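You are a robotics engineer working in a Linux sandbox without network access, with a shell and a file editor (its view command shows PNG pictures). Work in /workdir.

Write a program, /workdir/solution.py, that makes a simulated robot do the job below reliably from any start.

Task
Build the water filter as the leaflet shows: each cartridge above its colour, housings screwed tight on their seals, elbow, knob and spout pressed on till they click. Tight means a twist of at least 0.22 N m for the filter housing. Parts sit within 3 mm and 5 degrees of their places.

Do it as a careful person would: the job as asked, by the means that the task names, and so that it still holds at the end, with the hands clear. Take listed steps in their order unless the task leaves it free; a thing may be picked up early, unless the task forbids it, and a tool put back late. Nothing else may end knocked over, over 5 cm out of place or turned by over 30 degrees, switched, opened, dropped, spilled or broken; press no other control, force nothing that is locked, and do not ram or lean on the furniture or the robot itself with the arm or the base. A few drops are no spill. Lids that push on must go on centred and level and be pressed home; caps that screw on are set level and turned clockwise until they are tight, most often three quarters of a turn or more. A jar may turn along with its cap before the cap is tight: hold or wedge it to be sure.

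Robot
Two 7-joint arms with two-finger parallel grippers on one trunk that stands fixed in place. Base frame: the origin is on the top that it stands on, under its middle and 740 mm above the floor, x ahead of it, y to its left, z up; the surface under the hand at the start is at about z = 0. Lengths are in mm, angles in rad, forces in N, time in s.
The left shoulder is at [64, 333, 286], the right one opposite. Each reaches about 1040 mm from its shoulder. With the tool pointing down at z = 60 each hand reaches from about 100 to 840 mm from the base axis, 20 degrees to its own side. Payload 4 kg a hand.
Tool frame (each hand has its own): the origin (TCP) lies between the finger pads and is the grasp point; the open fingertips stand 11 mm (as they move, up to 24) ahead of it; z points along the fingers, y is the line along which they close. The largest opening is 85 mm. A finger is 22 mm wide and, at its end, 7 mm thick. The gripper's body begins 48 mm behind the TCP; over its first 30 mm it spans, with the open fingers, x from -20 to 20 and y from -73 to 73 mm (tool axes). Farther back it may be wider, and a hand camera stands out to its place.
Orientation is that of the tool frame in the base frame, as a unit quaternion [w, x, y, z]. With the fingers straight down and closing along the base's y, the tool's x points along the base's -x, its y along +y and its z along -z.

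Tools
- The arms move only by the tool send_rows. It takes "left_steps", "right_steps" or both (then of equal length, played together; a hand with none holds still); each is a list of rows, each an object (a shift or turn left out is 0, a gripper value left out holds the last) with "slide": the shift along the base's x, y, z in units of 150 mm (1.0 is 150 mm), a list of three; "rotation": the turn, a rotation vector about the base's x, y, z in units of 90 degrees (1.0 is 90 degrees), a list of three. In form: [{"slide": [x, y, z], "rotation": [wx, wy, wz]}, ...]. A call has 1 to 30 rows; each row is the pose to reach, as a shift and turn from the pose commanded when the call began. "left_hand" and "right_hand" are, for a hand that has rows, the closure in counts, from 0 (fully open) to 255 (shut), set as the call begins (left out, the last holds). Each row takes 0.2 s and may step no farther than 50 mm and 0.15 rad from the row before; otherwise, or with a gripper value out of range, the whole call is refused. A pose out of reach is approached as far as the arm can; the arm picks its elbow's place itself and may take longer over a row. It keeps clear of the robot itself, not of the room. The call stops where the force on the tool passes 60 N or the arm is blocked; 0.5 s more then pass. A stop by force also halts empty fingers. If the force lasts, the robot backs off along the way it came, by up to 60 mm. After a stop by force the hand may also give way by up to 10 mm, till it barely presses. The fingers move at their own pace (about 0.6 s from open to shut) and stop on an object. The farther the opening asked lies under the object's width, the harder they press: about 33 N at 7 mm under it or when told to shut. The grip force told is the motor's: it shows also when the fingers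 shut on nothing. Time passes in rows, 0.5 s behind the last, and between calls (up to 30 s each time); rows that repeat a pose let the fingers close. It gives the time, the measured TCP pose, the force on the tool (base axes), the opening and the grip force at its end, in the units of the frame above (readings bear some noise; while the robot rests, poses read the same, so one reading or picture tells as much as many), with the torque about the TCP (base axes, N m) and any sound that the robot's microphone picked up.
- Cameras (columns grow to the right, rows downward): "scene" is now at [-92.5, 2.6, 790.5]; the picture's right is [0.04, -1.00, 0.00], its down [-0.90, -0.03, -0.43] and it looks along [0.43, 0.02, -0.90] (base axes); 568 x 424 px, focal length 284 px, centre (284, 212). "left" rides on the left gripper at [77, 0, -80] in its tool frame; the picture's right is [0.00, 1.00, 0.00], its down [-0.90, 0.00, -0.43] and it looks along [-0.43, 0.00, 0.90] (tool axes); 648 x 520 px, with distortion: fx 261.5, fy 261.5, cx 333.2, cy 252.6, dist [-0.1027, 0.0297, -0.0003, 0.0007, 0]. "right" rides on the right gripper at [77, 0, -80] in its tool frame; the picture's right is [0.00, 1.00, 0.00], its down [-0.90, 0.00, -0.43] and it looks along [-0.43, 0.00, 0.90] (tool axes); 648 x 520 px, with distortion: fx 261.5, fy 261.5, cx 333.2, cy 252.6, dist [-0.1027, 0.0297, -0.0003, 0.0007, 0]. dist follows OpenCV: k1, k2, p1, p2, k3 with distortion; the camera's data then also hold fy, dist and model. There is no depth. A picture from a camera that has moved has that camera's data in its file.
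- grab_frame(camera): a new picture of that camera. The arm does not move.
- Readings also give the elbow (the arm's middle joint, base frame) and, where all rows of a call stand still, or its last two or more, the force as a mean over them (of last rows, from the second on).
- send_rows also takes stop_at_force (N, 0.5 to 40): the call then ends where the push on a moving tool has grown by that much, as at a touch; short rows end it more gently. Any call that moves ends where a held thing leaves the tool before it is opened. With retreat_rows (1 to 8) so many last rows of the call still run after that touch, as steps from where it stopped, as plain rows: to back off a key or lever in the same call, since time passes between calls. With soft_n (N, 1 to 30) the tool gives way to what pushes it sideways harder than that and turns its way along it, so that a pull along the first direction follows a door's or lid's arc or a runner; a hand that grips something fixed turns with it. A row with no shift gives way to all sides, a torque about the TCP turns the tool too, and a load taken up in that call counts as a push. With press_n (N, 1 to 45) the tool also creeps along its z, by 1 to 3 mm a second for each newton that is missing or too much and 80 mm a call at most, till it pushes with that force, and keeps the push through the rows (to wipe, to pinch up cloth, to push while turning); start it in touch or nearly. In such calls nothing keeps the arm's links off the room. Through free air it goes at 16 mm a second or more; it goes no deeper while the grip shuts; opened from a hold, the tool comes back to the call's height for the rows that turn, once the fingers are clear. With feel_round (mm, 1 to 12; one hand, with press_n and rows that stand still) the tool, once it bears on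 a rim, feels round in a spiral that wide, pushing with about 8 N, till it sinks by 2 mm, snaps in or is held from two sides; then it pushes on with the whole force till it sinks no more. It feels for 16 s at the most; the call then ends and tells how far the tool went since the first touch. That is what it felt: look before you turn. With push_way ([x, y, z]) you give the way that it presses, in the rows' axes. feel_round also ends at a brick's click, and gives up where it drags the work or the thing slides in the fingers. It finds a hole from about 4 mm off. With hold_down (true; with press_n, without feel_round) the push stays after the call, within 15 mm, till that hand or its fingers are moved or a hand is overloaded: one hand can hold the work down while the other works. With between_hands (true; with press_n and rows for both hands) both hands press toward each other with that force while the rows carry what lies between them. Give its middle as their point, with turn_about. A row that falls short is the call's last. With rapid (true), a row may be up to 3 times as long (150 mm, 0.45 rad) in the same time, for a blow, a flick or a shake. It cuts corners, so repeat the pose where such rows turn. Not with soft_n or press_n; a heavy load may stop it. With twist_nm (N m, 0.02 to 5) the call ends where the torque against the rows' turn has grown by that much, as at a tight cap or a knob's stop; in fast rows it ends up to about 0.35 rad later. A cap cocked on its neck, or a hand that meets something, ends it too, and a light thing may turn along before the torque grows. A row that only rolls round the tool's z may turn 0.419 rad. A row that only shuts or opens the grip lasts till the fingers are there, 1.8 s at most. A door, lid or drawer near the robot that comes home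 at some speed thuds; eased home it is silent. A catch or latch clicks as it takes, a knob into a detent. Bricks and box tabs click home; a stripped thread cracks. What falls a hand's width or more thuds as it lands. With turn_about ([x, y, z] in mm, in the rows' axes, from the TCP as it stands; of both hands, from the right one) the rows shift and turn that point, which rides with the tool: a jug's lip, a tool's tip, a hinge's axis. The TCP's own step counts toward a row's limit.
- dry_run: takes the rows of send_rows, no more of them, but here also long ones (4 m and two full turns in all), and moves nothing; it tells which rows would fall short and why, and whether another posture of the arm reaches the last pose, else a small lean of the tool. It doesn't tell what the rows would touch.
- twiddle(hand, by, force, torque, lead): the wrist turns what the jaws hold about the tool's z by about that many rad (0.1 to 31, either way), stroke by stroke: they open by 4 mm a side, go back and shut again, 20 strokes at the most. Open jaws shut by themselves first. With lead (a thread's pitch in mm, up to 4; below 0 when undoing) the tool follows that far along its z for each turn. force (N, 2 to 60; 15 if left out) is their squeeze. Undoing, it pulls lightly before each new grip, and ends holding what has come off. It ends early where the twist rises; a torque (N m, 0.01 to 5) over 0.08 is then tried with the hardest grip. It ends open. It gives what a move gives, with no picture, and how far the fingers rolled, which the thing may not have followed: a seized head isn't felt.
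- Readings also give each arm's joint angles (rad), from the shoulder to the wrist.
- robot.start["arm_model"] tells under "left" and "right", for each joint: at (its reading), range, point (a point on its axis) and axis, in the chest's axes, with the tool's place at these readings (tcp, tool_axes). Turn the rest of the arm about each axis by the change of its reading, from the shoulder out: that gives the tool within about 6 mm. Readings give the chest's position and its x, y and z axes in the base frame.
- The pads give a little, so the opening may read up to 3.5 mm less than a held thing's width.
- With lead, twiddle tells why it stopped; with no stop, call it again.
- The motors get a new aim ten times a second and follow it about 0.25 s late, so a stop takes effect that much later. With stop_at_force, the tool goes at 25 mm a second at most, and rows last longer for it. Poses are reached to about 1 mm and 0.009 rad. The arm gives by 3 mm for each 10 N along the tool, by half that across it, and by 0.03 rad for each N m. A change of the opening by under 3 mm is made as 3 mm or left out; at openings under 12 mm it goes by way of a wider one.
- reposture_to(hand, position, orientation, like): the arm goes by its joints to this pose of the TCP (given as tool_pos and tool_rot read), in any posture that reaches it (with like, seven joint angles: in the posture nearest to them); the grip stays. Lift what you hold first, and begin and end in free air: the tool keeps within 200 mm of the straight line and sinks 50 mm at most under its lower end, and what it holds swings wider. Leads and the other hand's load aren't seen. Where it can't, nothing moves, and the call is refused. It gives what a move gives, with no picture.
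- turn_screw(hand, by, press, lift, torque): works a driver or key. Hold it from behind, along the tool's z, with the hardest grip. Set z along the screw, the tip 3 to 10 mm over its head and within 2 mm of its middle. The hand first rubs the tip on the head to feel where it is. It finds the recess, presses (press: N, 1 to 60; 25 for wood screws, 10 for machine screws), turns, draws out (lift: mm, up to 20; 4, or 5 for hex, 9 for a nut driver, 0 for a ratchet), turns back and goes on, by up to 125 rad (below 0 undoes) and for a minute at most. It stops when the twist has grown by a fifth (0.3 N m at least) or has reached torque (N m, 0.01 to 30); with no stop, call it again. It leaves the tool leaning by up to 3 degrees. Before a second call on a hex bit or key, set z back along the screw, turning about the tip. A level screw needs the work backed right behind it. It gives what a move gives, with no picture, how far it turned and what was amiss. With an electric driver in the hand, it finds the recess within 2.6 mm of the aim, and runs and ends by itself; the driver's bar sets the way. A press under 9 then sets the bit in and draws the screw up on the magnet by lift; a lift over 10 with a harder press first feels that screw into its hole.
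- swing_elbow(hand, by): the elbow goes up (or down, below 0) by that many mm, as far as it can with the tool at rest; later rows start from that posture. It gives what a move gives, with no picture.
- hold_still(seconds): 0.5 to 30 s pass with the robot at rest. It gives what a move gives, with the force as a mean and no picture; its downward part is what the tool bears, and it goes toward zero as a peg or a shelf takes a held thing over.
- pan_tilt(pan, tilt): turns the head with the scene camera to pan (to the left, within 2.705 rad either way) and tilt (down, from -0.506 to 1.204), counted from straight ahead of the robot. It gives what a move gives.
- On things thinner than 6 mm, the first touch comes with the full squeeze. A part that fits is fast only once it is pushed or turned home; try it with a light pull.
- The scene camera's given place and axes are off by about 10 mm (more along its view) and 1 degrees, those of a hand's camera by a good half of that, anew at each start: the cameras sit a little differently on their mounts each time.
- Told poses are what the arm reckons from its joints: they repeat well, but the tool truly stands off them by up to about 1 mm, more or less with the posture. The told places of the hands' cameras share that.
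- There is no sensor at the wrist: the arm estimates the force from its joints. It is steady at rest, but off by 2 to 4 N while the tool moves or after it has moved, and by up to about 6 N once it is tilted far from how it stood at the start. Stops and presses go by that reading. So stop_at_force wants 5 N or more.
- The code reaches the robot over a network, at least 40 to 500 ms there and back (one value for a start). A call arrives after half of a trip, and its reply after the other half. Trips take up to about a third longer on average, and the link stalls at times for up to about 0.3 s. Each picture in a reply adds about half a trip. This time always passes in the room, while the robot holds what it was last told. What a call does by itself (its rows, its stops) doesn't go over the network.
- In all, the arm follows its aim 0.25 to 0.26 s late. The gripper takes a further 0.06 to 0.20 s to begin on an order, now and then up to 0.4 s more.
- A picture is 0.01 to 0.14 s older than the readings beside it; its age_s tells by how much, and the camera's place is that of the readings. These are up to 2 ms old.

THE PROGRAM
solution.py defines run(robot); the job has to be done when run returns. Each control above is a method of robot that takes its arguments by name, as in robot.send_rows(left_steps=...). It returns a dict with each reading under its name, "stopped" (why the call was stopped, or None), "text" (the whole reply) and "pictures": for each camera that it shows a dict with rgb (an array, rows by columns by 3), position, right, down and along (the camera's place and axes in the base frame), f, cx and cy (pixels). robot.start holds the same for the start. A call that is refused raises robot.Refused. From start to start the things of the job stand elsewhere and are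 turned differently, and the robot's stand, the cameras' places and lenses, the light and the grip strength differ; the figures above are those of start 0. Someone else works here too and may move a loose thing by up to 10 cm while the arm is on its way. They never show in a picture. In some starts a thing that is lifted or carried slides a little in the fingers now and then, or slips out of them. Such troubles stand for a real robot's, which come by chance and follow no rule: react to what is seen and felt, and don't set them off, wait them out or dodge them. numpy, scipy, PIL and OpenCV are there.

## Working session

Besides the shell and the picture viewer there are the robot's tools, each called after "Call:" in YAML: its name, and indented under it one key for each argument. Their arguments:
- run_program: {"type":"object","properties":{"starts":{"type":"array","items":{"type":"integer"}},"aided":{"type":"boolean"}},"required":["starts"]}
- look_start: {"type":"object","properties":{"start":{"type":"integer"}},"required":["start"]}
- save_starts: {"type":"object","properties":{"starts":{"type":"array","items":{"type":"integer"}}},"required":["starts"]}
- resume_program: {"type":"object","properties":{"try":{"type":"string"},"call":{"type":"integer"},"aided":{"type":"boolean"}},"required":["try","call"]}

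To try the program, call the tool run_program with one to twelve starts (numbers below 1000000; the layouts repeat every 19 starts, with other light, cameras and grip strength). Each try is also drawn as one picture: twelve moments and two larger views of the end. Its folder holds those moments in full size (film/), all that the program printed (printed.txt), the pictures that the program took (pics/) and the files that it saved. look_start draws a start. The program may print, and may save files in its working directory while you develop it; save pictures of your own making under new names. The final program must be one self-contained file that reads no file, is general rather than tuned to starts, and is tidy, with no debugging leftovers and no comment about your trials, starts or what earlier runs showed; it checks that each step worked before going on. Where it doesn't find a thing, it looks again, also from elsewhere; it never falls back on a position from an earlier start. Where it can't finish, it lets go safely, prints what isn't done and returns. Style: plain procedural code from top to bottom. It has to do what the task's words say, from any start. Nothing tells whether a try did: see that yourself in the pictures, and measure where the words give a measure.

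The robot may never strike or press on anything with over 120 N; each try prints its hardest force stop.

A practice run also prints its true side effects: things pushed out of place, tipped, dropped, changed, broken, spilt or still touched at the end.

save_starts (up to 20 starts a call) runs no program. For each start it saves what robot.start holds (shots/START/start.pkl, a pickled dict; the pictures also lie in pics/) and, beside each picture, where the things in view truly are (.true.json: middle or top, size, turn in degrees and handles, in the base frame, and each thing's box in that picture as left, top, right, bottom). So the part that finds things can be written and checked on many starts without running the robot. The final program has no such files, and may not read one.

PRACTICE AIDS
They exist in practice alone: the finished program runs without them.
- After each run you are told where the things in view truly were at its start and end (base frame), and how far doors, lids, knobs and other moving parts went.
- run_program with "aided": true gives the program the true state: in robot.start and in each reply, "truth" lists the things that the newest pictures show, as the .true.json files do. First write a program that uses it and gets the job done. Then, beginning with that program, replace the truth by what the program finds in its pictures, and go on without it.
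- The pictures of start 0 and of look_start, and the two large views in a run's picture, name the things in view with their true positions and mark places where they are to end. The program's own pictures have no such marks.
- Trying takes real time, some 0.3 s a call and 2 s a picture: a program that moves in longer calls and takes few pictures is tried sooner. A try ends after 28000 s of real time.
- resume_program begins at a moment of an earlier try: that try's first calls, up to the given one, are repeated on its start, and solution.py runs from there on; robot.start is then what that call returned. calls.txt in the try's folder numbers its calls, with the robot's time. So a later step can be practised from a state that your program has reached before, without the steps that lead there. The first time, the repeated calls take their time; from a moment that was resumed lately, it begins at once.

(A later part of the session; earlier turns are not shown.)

View /workdir/runs/062_start119/film.png

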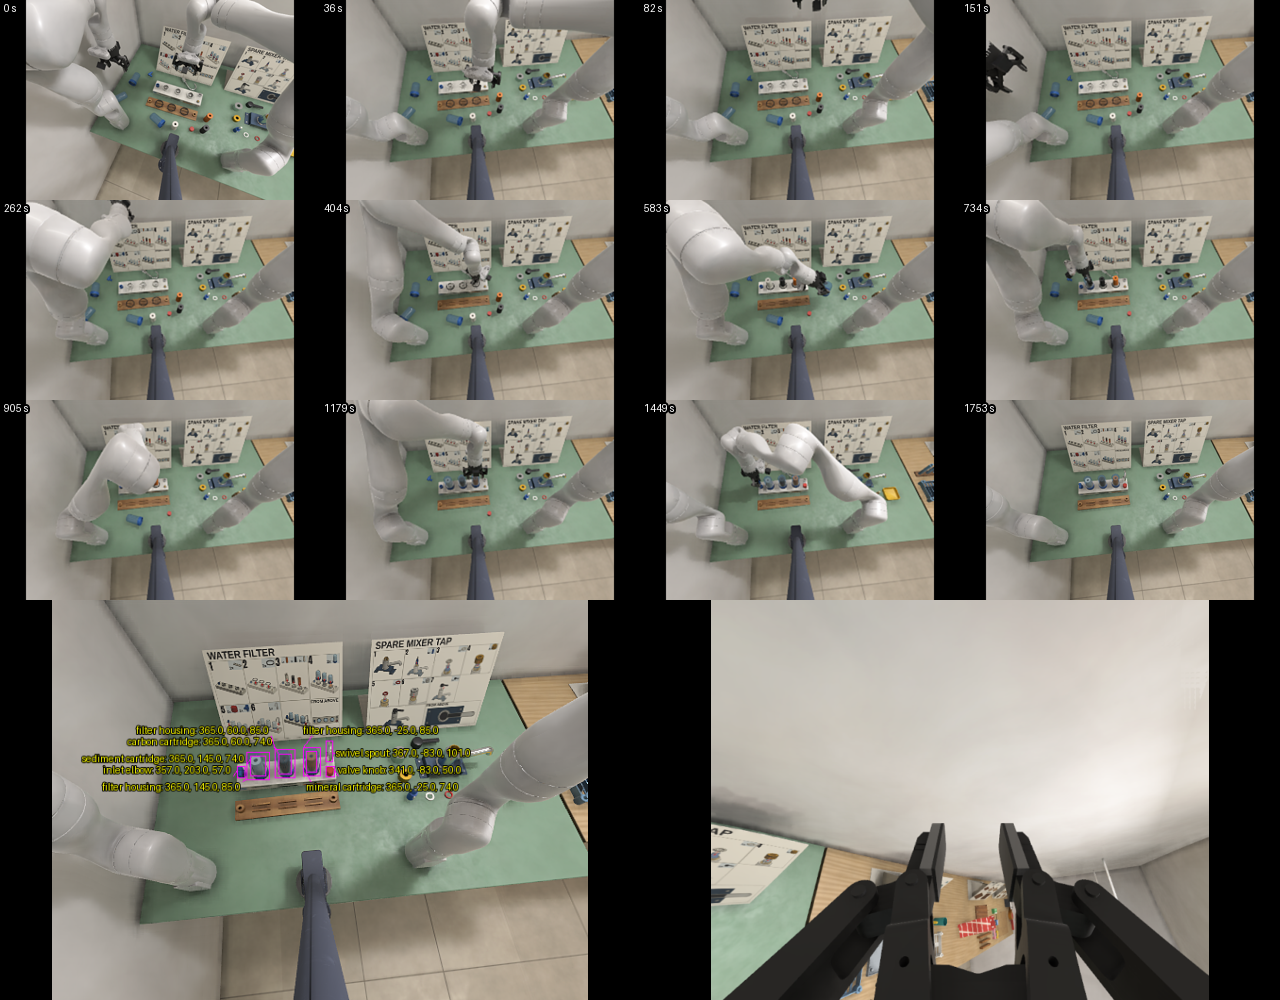

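```bash
cd /workdir; grep -h " turn " runs/05[25]_start*/dbg.txt | cut -c1-160 | sed 's/^ *//' | awk '{print}' | grep spout; echo; grep -h " turn " runs/05[25]_start*/dbg.txt | cut -c1-160 | grep elbow; sed -n 1,200p dev/dbg.py
```

```text
989 p989 2275.3 turn spout 0.90 at 315.2,66.1,100.8 tilt 0.0 yaw -172.5 | err -0.8,0.1,-0.2 true tilt 0 yaw -83.0
1052 p1052 2393.1 turn spout 0.88 at 315.8,66.1,101.0 tilt 0.1 yaw -172.8 | err -0.2,0.1,-0.0 true tilt 0 yaw -83.0
1115 p1115 2508.7 turn spout 0.86 at 315.2,66.1,100.9 tilt 0.1 yaw -172.7 | err -0.8,0.1,-0.1 true tilt 0 yaw -83.0
988 p988 1854.5 turn spout 0.85 at 367.6,115.1,100.8 tilt 0.0 yaw -179.7 | err 0.6,0.1,-0.2 true tilt 0 yaw -90.0
949 p949 1695.7 turn spout 0.87 at 318.1,-31.0,100.1 tilt 0.2 yaw -178.8 | err 1.1,1.0,-0.9 true tilt 0 yaw -89.0
1055 p1055 1905.1 turn spout 0.81 at 366.8,214.4,100.9 tilt 0.1 yaw -177.4 | err -0.2,0.4,-0.1 true tilt 0 yaw -88.0
842 p842 1718.2 turn spout 0.89 at 366.8,113.5,101.4 tilt 0.2 yaw -179.2 | err 0.8,-0.5,0.4 true tilt 0 yaw -89.0
1131 p1131 2110.5 turn spout 0.84 at 316.5,-134.4,101.0 tilt 0.2 yaw -179.8 | err -0.5,0.6,-0.0 true tilt 0 yaw -90.0
1130 p1130 2253.2 turn spout 0.81 at 365.3,-131.8,100.9 tilt 0.2 yaw 173.8 | err 0.3,0.2,-0.1 true tilt 0 yaw -96.0
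1176 p1176 2331.3 turn spout 0.82 at 365.0,-134.6,101.3 tilt 0.0 yaw -178.8 | err 0.0,0.4,0.3 true tilt 0 yaw -88.0
1148 p1148 2289.8 turn spout 0.89 at 363.6,-35.4,101.5 tilt 0.2 yaw 178.9 | err -0.4,-1.4,0.5 true tilt 0 yaw -91.0
902 p902 1846.0 turn spout 0.85 at 366.0,-85.1,101.1 tilt 0.2 yaw -178.6 | err 0.0,-0.1,0.1 true tilt 0 yaw -89.0
1088 p1088 1907.0 turn spout 0.83 at 317.3,-134.9,100.7 tilt 0.1 yaw -179.4 | err 0.3,0.1,-0.3 true tilt 0 yaw -89.0
970 p970 1919.4 turn spout 0.82 at 366.8,-86.2,100.7 tilt 0.1 yaw -176.9 | err -0.2,0.8,-0.3 true tilt 0 yaw -87.0
1018 p1018 1997.0 turn spout 0.80 at 366.7,-84.7,100.8 tilt 0.1 yaw 179.5 | err -0.3,0.3,-0.2 true tilt 0 yaw -91.0
906 p906 1742.8 turn spout 0.88 at 366.2,-85.0,101.2 tilt 0.1 yaw -179.3 | err 0.2,-0.0,0.2 true tilt 0 yaw -89.0
1008 p1008 1765.5 turn spout 0.84 at 365.9,-85.1,101.0 tilt 0.1 yaw 179.6 | err -0.1,-0.1,0.0 true tilt 0 yaw -90.0
1014 p1014 1887.2 turn spout 0.83 at 365.9,-35.1,101.3 tilt 0.1 yaw -179.4 | err -0.1,-0.1,0.3 true tilt 0 yaw -89.0
1019 p1019 1786.0 turn spout 0.87 at 366.2,-85.3,101.0 tilt 0.0 yaw -179.8 | err 1.2,-0.3,-0.0 true tilt 0 yaw -89.0
1054 p1054 1734.1 turn spout 0.86 at 366.2,-85.7,101.1 tilt 0.0 yaw -179.0 | err 0.2,0.3,0.1 true tilt 0 yaw -89.0
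994 p994 1730.1 turn spout 0.80 at 365.6,-83.7,101.0 tilt 0.1 yaw 179.3 | err -0.4,0.3,0.0 true tilt 0 yaw -90.0
1033 p1033 1923.7 turn spout 0.88 at 317.0,64.6,101.3 tilt 0.1 yaw -179.2 | err -0.0,-0.4,0.3 true tilt 0 yaw -90.0
934 p934 1589.8 turn spout 0.85 at 367.4,-34.6,100.2 tilt 0.2 yaw -179.1 | err 1.4,0.4,-0.8 true tilt 0 yaw -89.0
1002 p1002 1643.5 turn spout 0.83 at 366.3,115.3,100.8 tilt 0.0 yaw -179.6 | err -0.7,0.3,-0.2 true tilt 0 yaw -90.0
1220 p1220 2213.4 turn spout 0.87 at 317.0,-34.9,100.5 tilt 0.1 yaw -179.4 | err 0.0,0.1,-0.5 true tilt 0 yaw -89.0
866 p866 1590.5 turn spout 0.90 at 366.0,116.0,100.7 tilt 0.1 yaw 179.6 | err -0.0,1.0,-0.3 true tilt 0 yaw -90.0
1002 p1002 1741.4 turn spout 0.86 at 365.5,-87.0,101.0 tilt 0.1 yaw -175.3 | err -0.5,-0.0,0.0 true tilt 0 yaw -86.0
1049 p1049 1811.9 turn spout 0.86 at 365.3,-84.5,101.0 tilt 0.1 yaw 178.5 | err -0.7,-0.5,0.0 true tilt 0 yaw -92.0
975 p975 1698.6 turn spout 0.87 at 366.5,214.5,100.8 tilt 0.1 yaw 179.5 | err 0.5,-0.5,-0.2 true tilt 0 yaw -90.0

 900 p900 2086.3 turn elbow 0.81 at 299.0,356.9,58.0 tilt 0.0 yaw -177.0 | err 0.0,0.9,1.0 true tilt 0 yaw -88.0
 874 p874 1666.6 turn elbow 0.82 at 354.4,403.4,57.5 tilt 0.0 yaw 179.1 | err -0.6,0.4,0.5 true tilt 0 yaw -91.0
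 805 p805 1454.3 turn elbow 0.84 at 312.3,257.1,57.3 tilt 0.0 yaw 180.0 | err -0.7,0.1,0.3 true tilt 0 yaw -90.0
 967 p967 1771.9 turn elbow 0.75 at 356.4,504.2,57.9 tilt 0.0 yaw 177.8 | err -0.6,1.2,0.9 true tilt 0 yaw -92.0
 709 p709 1449.3 turn elbow 0.76 at 355.6,403.7,57.4 tilt 0.0 yaw 178.7 | err 0.6,0.7,0.4 true tilt 0 yaw -91.0
 981 p981 1839.4 turn elbow 0.77 at 305.4,154.0,57.5 tilt 0.0 yaw 179.5 | err -0.6,1.0,0.5 true tilt 0 yaw -91.0
 980 p980 1975.2 turn elbow 0.84 at 355.3,154.3,57.5 tilt 0.1 yaw 179.1 | err -0.7,0.3,0.5 true tilt 0 yaw -92.0
 994 p994 1997.5 turn elbow 0.87 at 354.0,253.0,57.5 tilt 0.0 yaw -178.3 | err -1.0,-0.0,0.5 true tilt 0 yaw -88.0
 730 p730 1522.7 turn elbow 0.68 at 355.0,203.7,57.5 tilt 0.0 yaw 179.0 | err -1.0,0.7,0.5 true tilt 0 yaw -92.0
 945 p945 1668.7 turn elbow 0.76 at 303.8,153.4,57.7 tilt 0.0 yaw -177.1 | err -1.2,0.4,0.7 true tilt 0 yaw -88.0
 832 p832 1664.2 turn elbow 0.77 at 356.6,203.0,57.6 tilt 0.0 yaw -179.5 | err -0.4,-0.0,0.6 true tilt 0 yaw -90.0
 799 p799 1557.4 turn elbow 0.64 at 356.7,203.0,57.8 tilt 0.0 yaw 179.3 | err 0.7,-0.0,0.8 true tilt 0 yaw -90.0
 859 p859 1529.8 turn elbow 0.91 at 355.5,202.3,57.6 tilt 0.0 yaw -179.0 | err -1.5,-0.7,0.6 true tilt 0 yaw -89.0
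 863 p863 1630.0 turn elbow 0.80 at 353.6,253.1,57.5 tilt 0.0 yaw -179.3 | err -0.4,0.1,0.5 true tilt 0 yaw -89.0
 912 p912 1612.0 turn elbow 0.84 at 354.5,203.4,57.4 tilt 0.0 yaw 179.7 | err -0.5,0.4,0.4 true tilt 0 yaw -90.0
 901 p901 1518.7 turn elbow 0.84 at 356.3,203.0,57.3 tilt 0.0 yaw 177.2 | err 0.3,-0.0,0.3 true tilt 0 yaw -92.0
 887 p887 1563.6 turn elbow 0.83 at 353.5,204.3,57.7 tilt 0.0 yaw 179.9 | err -0.5,0.3,0.7 true tilt 0 yaw -90.0
 942 p942 1778.2 turn elbow 0.84 at 304.9,352.1,57.7 tilt 0.0 yaw -178.4 | err -1.1,-0.9,0.7 true tilt 0 yaw -89.0
 854 p854 1473.8 turn elbow 0.85 at 355.4,253.6,57.8 tilt 0.0 yaw 178.8 | err 0.4,-0.4,0.8 true tilt 0 yaw -91.0
 905 p905 1500.2 turn elbow 0.80 at 356.2,403.5,57.8 tilt 0.0 yaw 179.1 | err 0.2,0.5,0.8 true tilt 0 yaw -90.0
 955 p955 1762.8 turn elbow 0.79 at 304.9,253.3,57.6 tilt 0.0 yaw -176.7 | err -1.1,0.3,0.6 true tilt 0 yaw -88.0
1009 p1009 1853.1 turn elbow 0.81 at 304.8,253.7,57.7 tilt 0.0 yaw 178.4 | err -1.2,-0.3,0.7 true tilt 0 yaw -92.0
 798 p798 1482.9 turn elbow 0.87 at 355.9,402.4,57.9 tilt 0.0 yaw -179.8 | err -0.1,-0.6,0.9 true tilt 0 yaw -90.0
 884 p884 1565.6 turn elbow 0.81 at 355.5,202.9,58.5 tilt 0.0 yaw -178.6 | err -0.5,-0.1,1.5 true tilt 0 yaw -89.0
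 860 p860 1521.7 turn elbow 0.84 at 356.1,503.8,57.4 tilt 0.1 yaw 178.5 | err 0.1,-0.2,0.4 true tilt 0 yaw -92.0

# ---- dev instrumentation (never in the final build)
import pickle, time
np.set_printoptions(precision=2,suppress=True,linewidth=200)
DBG=SimpleNamespace(f=None,truth={},log=[],t0=time.time(),n=0,pic=0,notes=[])
TRUE_NAME={'housing':'filter housing','seal':'housing seal','white cartridge':'sediment cartridge','black cartridge':'carbon cartridge','orange cartridge':'mineral cartridge','knob':'valve knob','elbow':'inlet elbow','spout':'swivel spout'}
def note(text,thing=None,pose=None,share=0):
    if DBG.f is None: DBG.f=open('dbg.txt','w')
    s=f"{DBG.n:4d} p{DBG.pic:03d} {S.read.get('clock',0):6.1f} {text}"
    if thing is not None:
        DBG.notes.append(dict(n=DBG.n,pic=DBG.pic,text=text,name=thing.name,kind=thing.kind,pose=pose,share=share,world=[(t.kind,t.name,t.pose) for t in S.things],held={h:(t.kind,t.name,t.in_hand,t.width) for h,t in S.held.items() if t}))
        s+=f' {thing.name}'
        if pose is not None:
            m=(pose@shift(*{'elbow':(8.75,0,21),'spout':(22.5,0,65),'base':(0,0,25),'board':(0,0,12),'housing':(0,0,46),'cartridge':(0,0,40),'knob':(0,0,11.5),'seal':(0,0,2.5)}[thing.kind]))[:3,3]
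            s+=f" {share:.2f} at {m[0]:.1f},{m[1]:.1f},{m[2]:.1f} tilt {angle_between(pose[:3,2],UP):.1f} yaw {heading(pose[:3,0]):.1f}"
            c=DBG.truth.get(TRUE_NAME.get(thing.name,thing.name))
            if c:
                t=min(c,key=lambda t:np.linalg.norm(m-t['centre'])); d=m-t['centre']
                s+=f" | err {d[0]:.1f},{d[1]:.1f},{d[2]:.1f} true tilt {t['tilt']} yaw {t['yaw']}"
    DBG.f.write(s+'\n'); DBG.f.flush()
def note_call(name,a,r):
    h=a.get('hand') or ('left' if 'left_steps' in a else 'right')
    opts={k:v for k,v in a.items() if k in('press_n','feel_round','stop_at_force','by','left_hand','right_hand')}
    if r.get('stopped') or r.get('heard') or 'press_n' in a or name=='twiddle' or a.get(h+'_hand')==255:
        note(f"  {name} {h} {opts} p {r[h+'_tool_pos']} F {r[h+'_contact_force']} w {r[h+'_grip_width']} {r.get('heard') or ''} {str(r.get('stopped') or '')[:110]} {r.get('fingers rolled','')}")
class Rec:
    def __init__(s,robot):
        s._r=robot; s.start=robot.start; s.Refused=robot.Refused; DBG.log.append(dict(name='start',args={},out=robot.start)); s.see(robot.start,True)
    def see(s,r,keep):
        new={}
        for t in r.get('truth') or []: new.setdefault(t['name'],[]).append(t)
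        for k,v in new.items(): DBG.truth[k]=v+[u for u in DBG.truth.get(k,[]) if len(v)<3 and k in('filter housing','housing seal') and all(np.linalg.norm(np.subtract(u['centre'],w['centre']))>5 for w in v)][:3-len(v)]
    def __getattr__(s,n):
        f=getattr(s._r,n)
        def g(**k):
            DBG.n+=1
            try: r=f(**k)
            except s.Refused as e:
                DBG.log.append(dict(name=n,args=k,out=None,err=str(e))); note('  REFUSED '+str(e)[:150]); raise
            if n=='grab_frame': DBG.pic=DBG.n; s.see(r,False)
            o=dict(r)
            if o.get('pictures'): o['pictures']={c:{**p,'rgb':cv2.imencode('.png',p['rgb'])[1]} for c,p in o['pictures'].items()}
            DBG.log.append(dict(name=n,args=k,out=o)); return r
        return g
_run=run
def run(robot):
    try: _run(Rec(robot))
    finally:
        pickle.dump(DBG.log,open('log.pkl','wb')); pickle.dump(dict(notes=DBG.notes,mounts=S.mounts,wall=getattr(S,'wall',0),heights=getattr(S,'dev_heights',None),base_place=getattr(S,'base_place',None)),open('notes.pkl','wb')); print('real',round(time.time()-DBG.t0),'cpu',round(time.process_time()))
```

```bash
cd /workdir; cat dev/src/32_fit.py; cat dev/src/30_pictures.py
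```

```text
# ---------------------------------------------------------------- fitting shapes to edges

CONTRAST = np.array([[1 / 3, 1 / 3, 1 / 3], [1.3, -1.3, 0], [0, -1.3, 1.3]], np.float32)
# Edges of one open finger in the tool's frame; the other finger's are their mirror images.
FINGER_EDGES = np.array([[(9.3, 42.8, 8.8), (9.3, 49.1, 8.9)], [(-7.5, 42.8, 10.7), (9.6, 42.9, 10.5)],
                         [(-11.9, 43, -25.1), (-11.7, 43.05, 9.7)], [(10.2, 49.2, 8.9), (10.3, 49.7, 2.7)],
                         [(6.2, 56.55, -9.9), (6, 56.75, -23)], [(8.15, 60.6, -33.05), (8.45, 65.4, -35.1)],
                         [(15.7, 19.1, -61.75), (16.15, 29.2, -50.1)], [(10.35, 9, -49.4), (9.85, 18.5, -49.15)],
                         [(12.1, 72.5, -45), (13.15, 74.4, -61.1)]])


def outline(view, piece, pose):
    """Points along the outline of a convex piece, and the outline's direction at each."""
    points = place(pose, piece.points)
    local = place(inverse(eye(view)), points[:, :3])
    points, local = points[local[:, 2] > 10], local[local[:, 2] > 10]
    if len(points) < 3:
        return points[:0], points[:0]
    flat = local[:, :2] / local[:, 2:] * view.focus
    first = cv2.convexHull(flat.astype(np.float32), returnPoints=False)[:, 0]
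    second = np.roll(first, -1)
    lengths = np.linalg.norm(flat[second] - flat[first], axis=1) + 1e-9
    ends = np.cumsum(lengths)
    count = int(np.clip(ends[-1] / 3, 4, 400))
    along = (np.arange(count) + 0.5) * ends[-1] / count
    k = np.searchsorted(ends, along)
    a, b, share = first[k], second[k], 1 - (ends[k] - along) / lengths[k]
    share = share * local[a, 2] / (share * local[a, 2] + (1 - share) * local[b, 2])
    tangents = unit(points[b] - points[a])
    keep = np.abs(tangents @ (pose @ piece.pose)[:3, 2]) >= (0.9 if piece.link else 0)
    return (points[a] + (points[b] - points[a]) * share[:, None])[keep], tangents[keep]


def covered(view, points, owners, kind, pose, skip):
    """Which points on a thing are hidden from the camera by its other pieces or by other things."""
    hidden = np.zeros(len(points), bool)
    rays = unit(eye(view)[:3, 3] - points)
    others = [(other.kind, at) for other, at in [(other, other.pose) for other in S.things] + view.held
              if other is not skip and at is not None]
    for number, (other, at) in enumerate([(kind, pose)] + others):
        for index, piece in enumerate(SHAPES[other]):
            middle, size = (at @ piece.pose)[:3, 3], np.linalg.norm(piece.half)
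            nearest = ((middle - points) * rays).sum(1)
            miss = np.linalg.norm(points + rays * np.maximum(nearest, 0)[:, None] - middle, axis=1)
            test = (miss < size + 1) & ~hidden & ((owners != index) | (number > 0))
            if test.any():
                steps = np.maximum(nearest[test, None] + np.linspace(-size, size, 16 if size < 60 else 90), 2)
                depth = depth_field(piece, at, points[test, None] + rays[test, None] * steps[..., None])
                hidden[test] = depth.min(1) < (0.3 if number else -0.2)
    return hidden


def search_edges(view, points, tangents, reach):
    """For points on expected edges: how far off the picture's edges lie, how strong they are, and the change
    of that distance as the points move."""
    to_camera = inverse(eye(view))
    spots, *moved = (pixels(view, place(to_camera, points + 0.01 * step)) for step in (0, tangents, *np.eye(3)))
    along = unit(moved[0] - spots)
    normals = np.c_[along[:, 1], -along[:, 0]]
    slopes = np.stack([((other - spots) * normals).sum(1) / 0.01 for other in moved[1:]], 1)
    steps = np.arange(-reach - 1.5, reach + 1.6, 0.5)
    image, across = view.rgb.astype(np.float32), steps[:, None] * normals[:, None]
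    profile = sum(sample(image, (spots + k * along)[:, None] + across) for k in (-1, 0, 1)) / 3
    rise, steps = np.linalg.norm((profile[:, 4:] - profile[:, :-4]) @ CONTRAST.T, axis=2), steps[2:-2]
    peaks = (rise[:, 1:-1] >= rise[:, :-2]) & (rise[:, 1:-1] > rise[:, 2:])
    k = np.argmax(peaks * np.sqrt(rise[:, 1:-1]) * np.exp(-0.5 * (steps[1:-1] / reach) ** 2), 1) + 1
    a, b, c = (rise[np.arange(len(k)), k + d] for d in (-1, 0, 1))
    offsets = steps[k] + 0.25 * np.clip((a - c) / np.minimum(a - 2 * b + c, -1e-6), -2, 2)
    return SimpleNamespace(points=points, spots=spots, normals=normals, slopes=slopes, offsets=offsets,
                           weights=ramp(b, 7, 20) * peaks.any(1))


def edges_of(view, thing, pose, reach):
    """The picture's edges near those parts of a thing's outline that the camera should see, or None."""
    lines = [outline(view, piece, pose) for piece in SHAPES[thing.kind] + RIMS.get(thing.kind, [])]
    points, tangents = (np.vstack(v) for v in zip(*lines))
    owners = np.repeat(np.arange(len(lines)), [len(line[0]) for line in lines])
    seen = sight(view, points)[1] if len(points) else np.zeros(0, bool)
    if seen.any():
        seen[seen] = ~covered(view, points[seen], owners[seen], thing.kind, pose, thing)
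    return search_edges(view, points[seen], tangents[seen], reach) if seen.sum() > 3 else None


def all_edges(views, thing, pose, reach):
    """Pairs of a view and a thing's edges in it. The housings on the base count as part of it."""
    parts = [(thing, pose)] + [(part, pose @ part.seat) for part in S.things
                               if thing is S.base and part.kind == "housing" and part.seat is not None]
    pairs = [(view, edges_of(view, part, at, reach)) for view in views for part, at in parts]
    return [(view, edges) for view, edges in pairs if edges]


def motion_slopes(edges, frame):
    """The change of the edges' distances with a twist of the thing in this frame."""
    slopes, points = edges.slopes @ frame[:3, :3], place(inverse(frame), edges.points)
    return np.c_[slopes, np.cross(points, slopes) / 100]


def robust_step(slopes, offsets, weights, now, spread, tolerance):
    """The step that best explains the offsets, with outliers played down and with the unknowns held near zero."""
    step, stiffness = np.zeros(len(now)), 1 / np.square(spread)
    for _ in range(4):
        trust = weights / (1 + ((offsets - slopes @ step) / tolerance) ** 2) ** 2
        step = np.linalg.solve(slopes.T @ (slopes * trust[:, None]) + np.diag(stiffness),
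                               slopes.T @ (offsets * trust) - stiffness * now)
    return step


def middle_of(kind, pose):
    points = place(pose, points_of(kind))
    return (points.min(0) + points.max(0)) / 2


def apart(kind, pose, other):
    """How far a thing's middle at one pose lies from its middle at another."""
    return np.linalg.norm(middle_of(kind, pose) - middle_of(kind, other))


def distance_between(thing, other):
    if thing.pose is None or other.pose is None:
        return np.inf
    return np.linalg.norm(middle_of(thing.kind, thing.pose) - middle_of(other.kind, other.pose))


def fit(views, thing, pose, spread, reaches=(5, 4, 3, 2, 2), frame=None):
    """Moves a thing from this pose, as freely as the spread allows, onto its edges in the views.

    Gives the new pose and the share of its outline that lies on edges.
    """
    frame = shift(*middle_of(thing.kind, pose)) if frame is None else frame
    change, share = np.zeros(6), 0.0
    for reach in reaches:
        now = frame @ twist(change) @ inverse(frame) @ pose
        found = [edges for _, edges in all_edges(views, thing, now, reach)]
        if not found:
            break
        slopes = np.vstack([motion_slopes(edges, frame @ shift(*change[:3])) for edges in found])
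        offsets, weights = (np.concatenate(v) for v in zip(*[(edges.offsets, edges.weights) for edges in found]))
        step = robust_step(slopes, offsets, weights, change, spread, 0.4 + reach / 2)
        change = change + step
        share = (weights * (np.abs(offsets - slopes @ step) < 1.2)).sum() / max(len(weights), 15)
    return frame @ twist(change) @ inverse(frame) @ pose, share


def best_of(fits):
    """Of pairs of a pose and its share, the one that fits best."""
    return max(fits, key=lambda pair: pair[1])


def best_slide(views, thing, pose, across, along):
    """The pose slid over the table, by up to so much across and along its y, onto the most edges."""
    grid = np.stack(np.meshgrid(np.arange(-across, across + 0.1, 0.75), np.arange(-along, along + 0.1, 0.75), 0), -1)
    slides = place(turn("z", heading(pose[:3, 1]) - 90), grid.reshape(-1, 3)).astype(np.float32)
    score = -0.01 * np.linalg.norm(slides, axis=1)
    for view, edges in all_edges(views, thing, pose, 1):
        image = view.rgb.astype(np.float32)
        spots = pixels(view, place(inverse(eye(view)), edges.points[::2] + slides[:, None]))
        rise = sample(image, spots + edges.normals[::2]) - sample(image, spots - edges.normals[::2])
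        score += np.sqrt(np.minimum(np.linalg.norm(rise @ CONTRAST.T, axis=2), 60)).sum(1)
    return shift(*slides[np.argmax(score)]) @ pose


def finger_edges(view):
    """Points along the open fingers' edges as the camera's mount is told to be, and the edges' directions."""
    lines = np.vstack([FINGER_EDGES, FINGER_EDGES[:, ::-1] * [1, -1, 1]])
    shares = [(line, k) for line in lines for k in np.arange(0.7, np.linalg.norm(line[1] - line[0]), 1.4)]
    tangents = np.array([unit(line[1] - line[0]) for line, _ in shares])
    points = np.array([line[0] for line, _ in shares]) + tangents * np.array([[k] for _, k in shares])
    tool = view.told @ inverse(MOUNT)
    return place(tool, points), tangents @ tool[:3, :3].T


def find_fingers(views):
    """A first guess of how a hand's camera sits on its mount, from where its pictures show the open fingers."""
    view = views[0]
    light = np.mean([np.clip(other.colour[..., 0], -1.5, -0.3) for other in views], 0)
    light = cv2.GaussianBlur(light.astype(np.float32), (0, 0), 2)
    points, tangents = (v[::2] for v in finger_edges(view))
    normals = search_edges(view, points, tangents, 1).normals
    steps = np.arange(-21, 21.1, 1.5)
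    shifts = np.stack(np.meshgrid(steps[4:-4], steps[4:-4], steps), -1).reshape(-1, 3)
    spots = pixels(view, place(inverse(view.told), points) - shifts[:, None])
    rise = sample(light, spots + 3 * normals) - sample(light, spots - 3 * normals)
    score = (rise * (spots[..., 1] < len(light) - 3)).sum(1)
    S.mounts[view.camera] = np.r_[shifts[np.argmax(score)], 0, 0, 0]


def calibrate(views, things, reaches):
    """Fits the cameras' mounts, and the places of things that stand flat on the table, to all views at once."""
    cameras = list(S.mounts)
    spread = np.array([8, 8, 8, 1.5, 1.5, 1.5] * len(cameras) + [50, 50, 0.001, 0.001, 0.001, 30] * len(things))
    for reach in reaches:
        slopes, offsets, weights = [], [], []
        for view in views:
            found = [(len(cameras) + k, edges_of(view, thing, thing.pose, reach)) for k, thing in enumerate(things)]
            if view.camera in HANDS:
                points, tangents = finger_edges(view)
                found.append((None, search_edges(view, points, tangents, reach)))
                found[-1][1].weights *= 0.3 * (found[-1][1].spots[:, 1] < len(view.rgb) - 5)
            for k, edges in found:
                if edges:
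                    rows = np.zeros((len(edges.offsets), len(cameras) + len(things), 6))
                    rows[:, cameras.index(view.camera)] = -motion_slopes(edges, eye(view))
                    if k:
                        rows[:, k] = motion_slopes(edges, things[k - len(cameras)].pose)
                    slopes.append(rows.reshape(len(rows), -1))
                    offsets.append(edges.offsets)
                    weights.append(edges.weights)
        now = np.r_[np.ravel([S.mounts[camera] for camera in cameras]), np.zeros(6 * len(things))]
        slopes, offsets, weights = (np.concatenate(v) for v in (slopes, offsets, weights))
        steps = robust_step(slopes, offsets, weights, now, spread, 0.4 + reach / 2).reshape(-1, 6)
        for camera, step in zip(cameras, steps):
            S.mounts[camera] = S.mounts[camera] + step
        for thing, step in zip(things, steps[len(cameras):]):
            thing.pose = thing.pose @ twist(step)
    for view in views:
        view.shade = None


# ---------------------------------------------------------------- pictures

MOUNT = shift(77, 0, -80) @ turn("y", -25.45) @ turn("z", 90)  # a hand camera's nominal place in the tool's frame
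COARSE = 3  # pixels to a cell of the picture of the robot itself


def ramp(values, low, high):
    return np.clip((values - low) / (high - low), 0, 1)


def robot_balls():
    """Spheres that fill the whole robot as it stands now."""
    balls = []
    for hand in HANDS:
        tool, points, axes = forward(hand, joints_of(hand))
        centres, radii = arm_balls(points, axes)
        own = np.vstack([hand_balls(width_of(hand)), [(0, y, -55, 13) for y in (-18, -9, 0, 9, 18)]])
        own = own[np.linalg.norm(own[:, :3] - MOUNT[:3, 3], axis=1) > own[:, 3] + 30]
        balls += [np.c_[centres[0], radii + 8], [[*points[0, 1], 75]],
                  np.c_[place(tool_pose(hand), own[:, :3]), np.maximum(own[:, 3], 2) + 1]]
    balls.append([(60, y, z, 52) for y in (330, -330) for z in range(35, 330, 35)])
    balls.append([(0, 0, 35, 52), (0, 0, 70, 50), (52, 0, 98, 30)])
    balls.append([(15 - z / 4, 0, z, 34) for z in range(100, 700, 35)])
    return np.vstack(balls)


def make_view(camera, picture):
    """A picture with its camera, and its colours as they differ from the mat's."""
    told = shift(*picture["position"])
    told[:3, :3] = Rotation.from_matrix(np.array([picture["right"], picture["down"], picture["along"]]).T).as_matrix()
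    tool = tool_pose(camera) if camera in HANDS else None
    if camera in HANDS:
        told[:3, 3] = tool[:3, 3] + told[:3, :3] @ MOUNT[:3, :3].T @ MOUNT[:3, 3]
    logs = np.log(cv2.GaussianBlur(picture["rgb"].astype(np.float32), (0, 0), 0.8) + 6)
    light, red, blue = logs[..., 1], logs[..., 0] - logs[..., 1], logs[..., 2] - logs[..., 1]
    green = np.where(light > 4, -np.maximum(red, blue), -1)
    mat = green > np.percentile(green, 93) - 0.06
    S.tints[camera].append([np.median(red[mat]), np.median(blue[mat])])
    tint = np.median(S.tints[camera], 0)
    colour = np.dstack([light - np.median(light[mat]), red - tint[0], blue - tint[1]]).astype(np.float32)
    held = [(thing, tool_pose(hand) @ thing.in_hand) for hand, thing in S.held.items() if thing]
    return Record(camera=camera, told=told, colour=colour, rgb=picture["rgb"], robot=robot_balls(), shade=None,
                  tool=tool,  #dev
                  held=held, focus=np.array([picture["f"], picture.get("fy", picture["f"])]),
                  centre=np.array([picture["cx"], picture["cy"]]), dist=np.array(picture.get("dist", np.zeros(5))))


def look(camera):
    return make_view(camera, S.robot.grab_frame(camera=camera)["pictures"][camera])


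def eye(view):
    """The camera's pose, corrected for how it sits on its mount."""
    return view.told @ twist(S.mounts[view.camera])


def pixels(view, local):
    """Where points given in the camera's frame lie in the picture."""
    depth = np.maximum(local[..., 2], 1e-3)
    x, y = np.clip(local[..., 0] / depth, -3, 3), np.clip(local[..., 1] / depth, -3, 3)
    k1, k2, p1, p2, k3 = (float(k) for k in view.dist)
    r = x * x + y * y
    scale = 1 + r * (k1 + r * (k2 + r * k3))
    bent = [x * scale + 2 * p1 * x * y + p2 * (r + 2 * x * x), y * scale + p1 * (r + 2 * y * y) + 2 * p2 * x * y]
    return np.stack([v * float(f) + float(c) for v, f, c in zip(bent, view.focus, view.centre)], -1)


def sample(image, spots, outside=cv2.BORDER_REPLICATE):
    """The image's values at these pixels."""
    flat = spots.reshape(len(spots), -1, 2).astype(np.float32)
    values = cv2.remap(image, flat, None, cv2.INTER_LINEAR, borderMode=outside)
    return values.reshape(spots.shape[:-1] + image.shape[2:])


def shade(view):
    """For each cell of the picture, how far the camera sees before the robot is in the way."""
    if view.shade is None:
        rows, columns = np.mgrid[:view.rgb.shape[0]:COARSE, :view.rgb.shape[1]:COARSE]
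        lens = np.array([[view.focus[0], 0, view.centre[0]], [0, view.focus[1], view.centre[1]], [0, 0, 1]])
        flat = cv2.undistortPoints(np.dstack([columns, rows]).reshape(-1, 1, 2).astype(float), lens, view.dist)[:, 0]
        rays = unit(np.c_[flat, np.ones(len(flat))]).astype(np.float32)
        reach = np.full(len(rays), 5000, np.float32)
        for centre, radius in zip(place(inverse(eye(view)), view.robot[:, :3]), view.robot[:, 3]):
            limit = centre @ centre - radius ** 2
            if limit > 0 and centre[2] > -radius:
                along = rays @ centre.astype(np.float32)
                hit = np.flatnonzero(along > np.sqrt(limit))
                reach[hit] = np.minimum(reach[hit], along[hit] - np.sqrt(np.maximum(along[hit] ** 2 - limit, 0)))
        view.shade = cv2.erode(reach.reshape(rows.shape), np.ones((3, 3)))
    return view.shade


def sight(view, points):
    """Where points lie in the picture, and whether the camera sees them past the robot."""
    local = place(inverse(eye(view)).astype(points.dtype), points)
    spots = pixels(view, local)
    cells = (spots / COARSE).reshape(len(spots), -1, 2).astype(np.float32)
    reach = cv2.remap(shade(view), cells, None, cv2.INTER_NEAREST)
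    inside = ((spots > 3) & (spots < np.array(view.rgb.shape[1::-1]) - 4)).all(-1) & (local[..., 2] > 10)
    return spots, inside & (reach.reshape(inside.shape) ** 2 > (local * local).sum(-1))
```

```bash
cd /workdir; for s in 118 119; do echo == $s; tail -150 runs/062_start$s/calls.txt | awk '{k=$4; for(i=5;i<=NF;i++)k=k" "$i; if(k==p){c++}else{if(p)print f, p, "x"c; p=k;c=1;f=$1" "$2}} END{print f,p,"x"c}' | cut -c1-150 | tr '\n' ';'; echo; ls runs/062_start$s/pics | tail -16 | tr '\n' ' '; echo; done; cat runs/062_start119/pics/$(ls runs/062_start119/pics | grep json | tail -1)
```

```text
== 118
1019 1711.0 grab_frame x1;1020 1733.0 reposture_to x8;1028 1744.2 grab_frame x1;1029 1745.7 reposture_to x3;1032 1749.3 grab_frame x1;1033 1751.5 reposture_to x10;1043 1767.0 grab_frame x1;1044 1769.2 reposture_to x9;1053 1783.0 grab_frame x1;1054 1794.5 reposture_to x5;1059 1800.2 grab_frame x1;1060 1801.6 reposture_to x4;1064 1806.0 grab_frame x1;1065 1807.5 reposture_to x6;1071 1814.8 grab_frame x1;1072 1816.7 reposture_to x8;1080 1828.3 grab_frame x1;1081 1841.0 send_rows x1;1082 1842.8 reposture_to x16;1098 1866.2 grab_frame x1;1099 1868.1 send_rows x1;1100 1868.2 grab_frame x1;1101 1870.1 send_rows x2;1103 1871.5 grab_frame x1;1104 1873.8 send_rows x1;1105 1873.9 grab_frame x1;1106 1878.1 reposture_to x15;1121 1900.2 grab_frame x1;1122 1902.5 send_rows x2;1124 1903.7 grab_frame x1;1125 1905.0 send_rows x8;1133 1923.3 reposture_to x8;1141 1933.8 grab_frame x1;1142 1935.7 reposture_to x6;1148 1944.2 grab_frame x1;1149 1945.8 reposture_to x6;1155 1953.0 grab_frame x1;1156 1954.7 reposture_to x7;1163 1963.8 grab_frame x2;1165 1968.7 reposture_to x4;
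923_right.json 923_right.png 930_right.json 930_right.png 944_right.json 944_right.png 952_right.json 952_right.png 967_right.json 967_right.png 982_right.json 982_right.png 992_right.json 992_right.png 998_right.json 998_right.png 
== 119
948 1533.6 grab_frame x1;949 1535.3 reposture_to x6;955 1542.2 grab_frame x1;956 1560.9 send_rows x1;957 1562.7 reposture_to x10;967 1577.3 grab_frame x1;968 1579.1 send_rows x1;969 1579.1 grab_frame x1;970 1580.9 send_rows x2;972 1582.2 grab_frame x1;973 1584.5 send_rows x1;974 1584.5 grab_frame x1;975 1588.2 reposture_to x17;992 1610.8 grab_frame x1;993 1613.2 send_rows x2;995 1614.7 grab_frame x1;996 1615.6 send_rows x5;1001 1620.5 grab_frame x1;1002 1623.3 send_rows x1;1003 1624.6 reposture_to x22;1025 1655.2 grab_frame x1;1026 1656.9 send_rows x1;1027 1657.0 grab_frame x1;1028 1658.7 send_rows x2;1030 1660.0 grab_frame x1;1031 1662.2 send_rows x1;1032 1662.3 grab_frame x1;1033 1665.3 reposture_to x17;1050 1687.7 grab_frame x1;1051 1690.4 send_rows x2;1053 1691.4 grab_frame x1;1054 1692.7 send_rows x8;1062 1706.9 reposture_to x8;1070 1716.0 grab_frame x1;1071 1717.7 reposture_to x6;1077 1725.9 grab_frame x1;1078 1727.4 reposture_to x6;1084 1734.1 grab_frame x1;1085 1735.7 reposture_to x7;1092 1744.4 grab_frame x2;1094 1748.8 reposture_to x4;
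948_right.json 948_right.png 952_right.json 952_right.png 969_left.json 969_left.png 975_left.json 975_left.png 985_left.json 985_left.png 991_left.json 991_left.png 992_right.json 992_right.png 997_left.json 997_left.png 
{"position": [364.8, 59.4, 330.0], "right": [-0.4995, -0.8663, -0.0004], "down": [-0.7828, 0.4512, 0.4285], "along": [-0.371, 0.2144, -0.9035], "f": 261.5, "cx": 333.2, "cy": 252.6, "fy": 261.5, "dist": [-0.1027, 0.0297, -0.0003, 0.0007, 0], "model": "radial", "age_s": 0.048}
```

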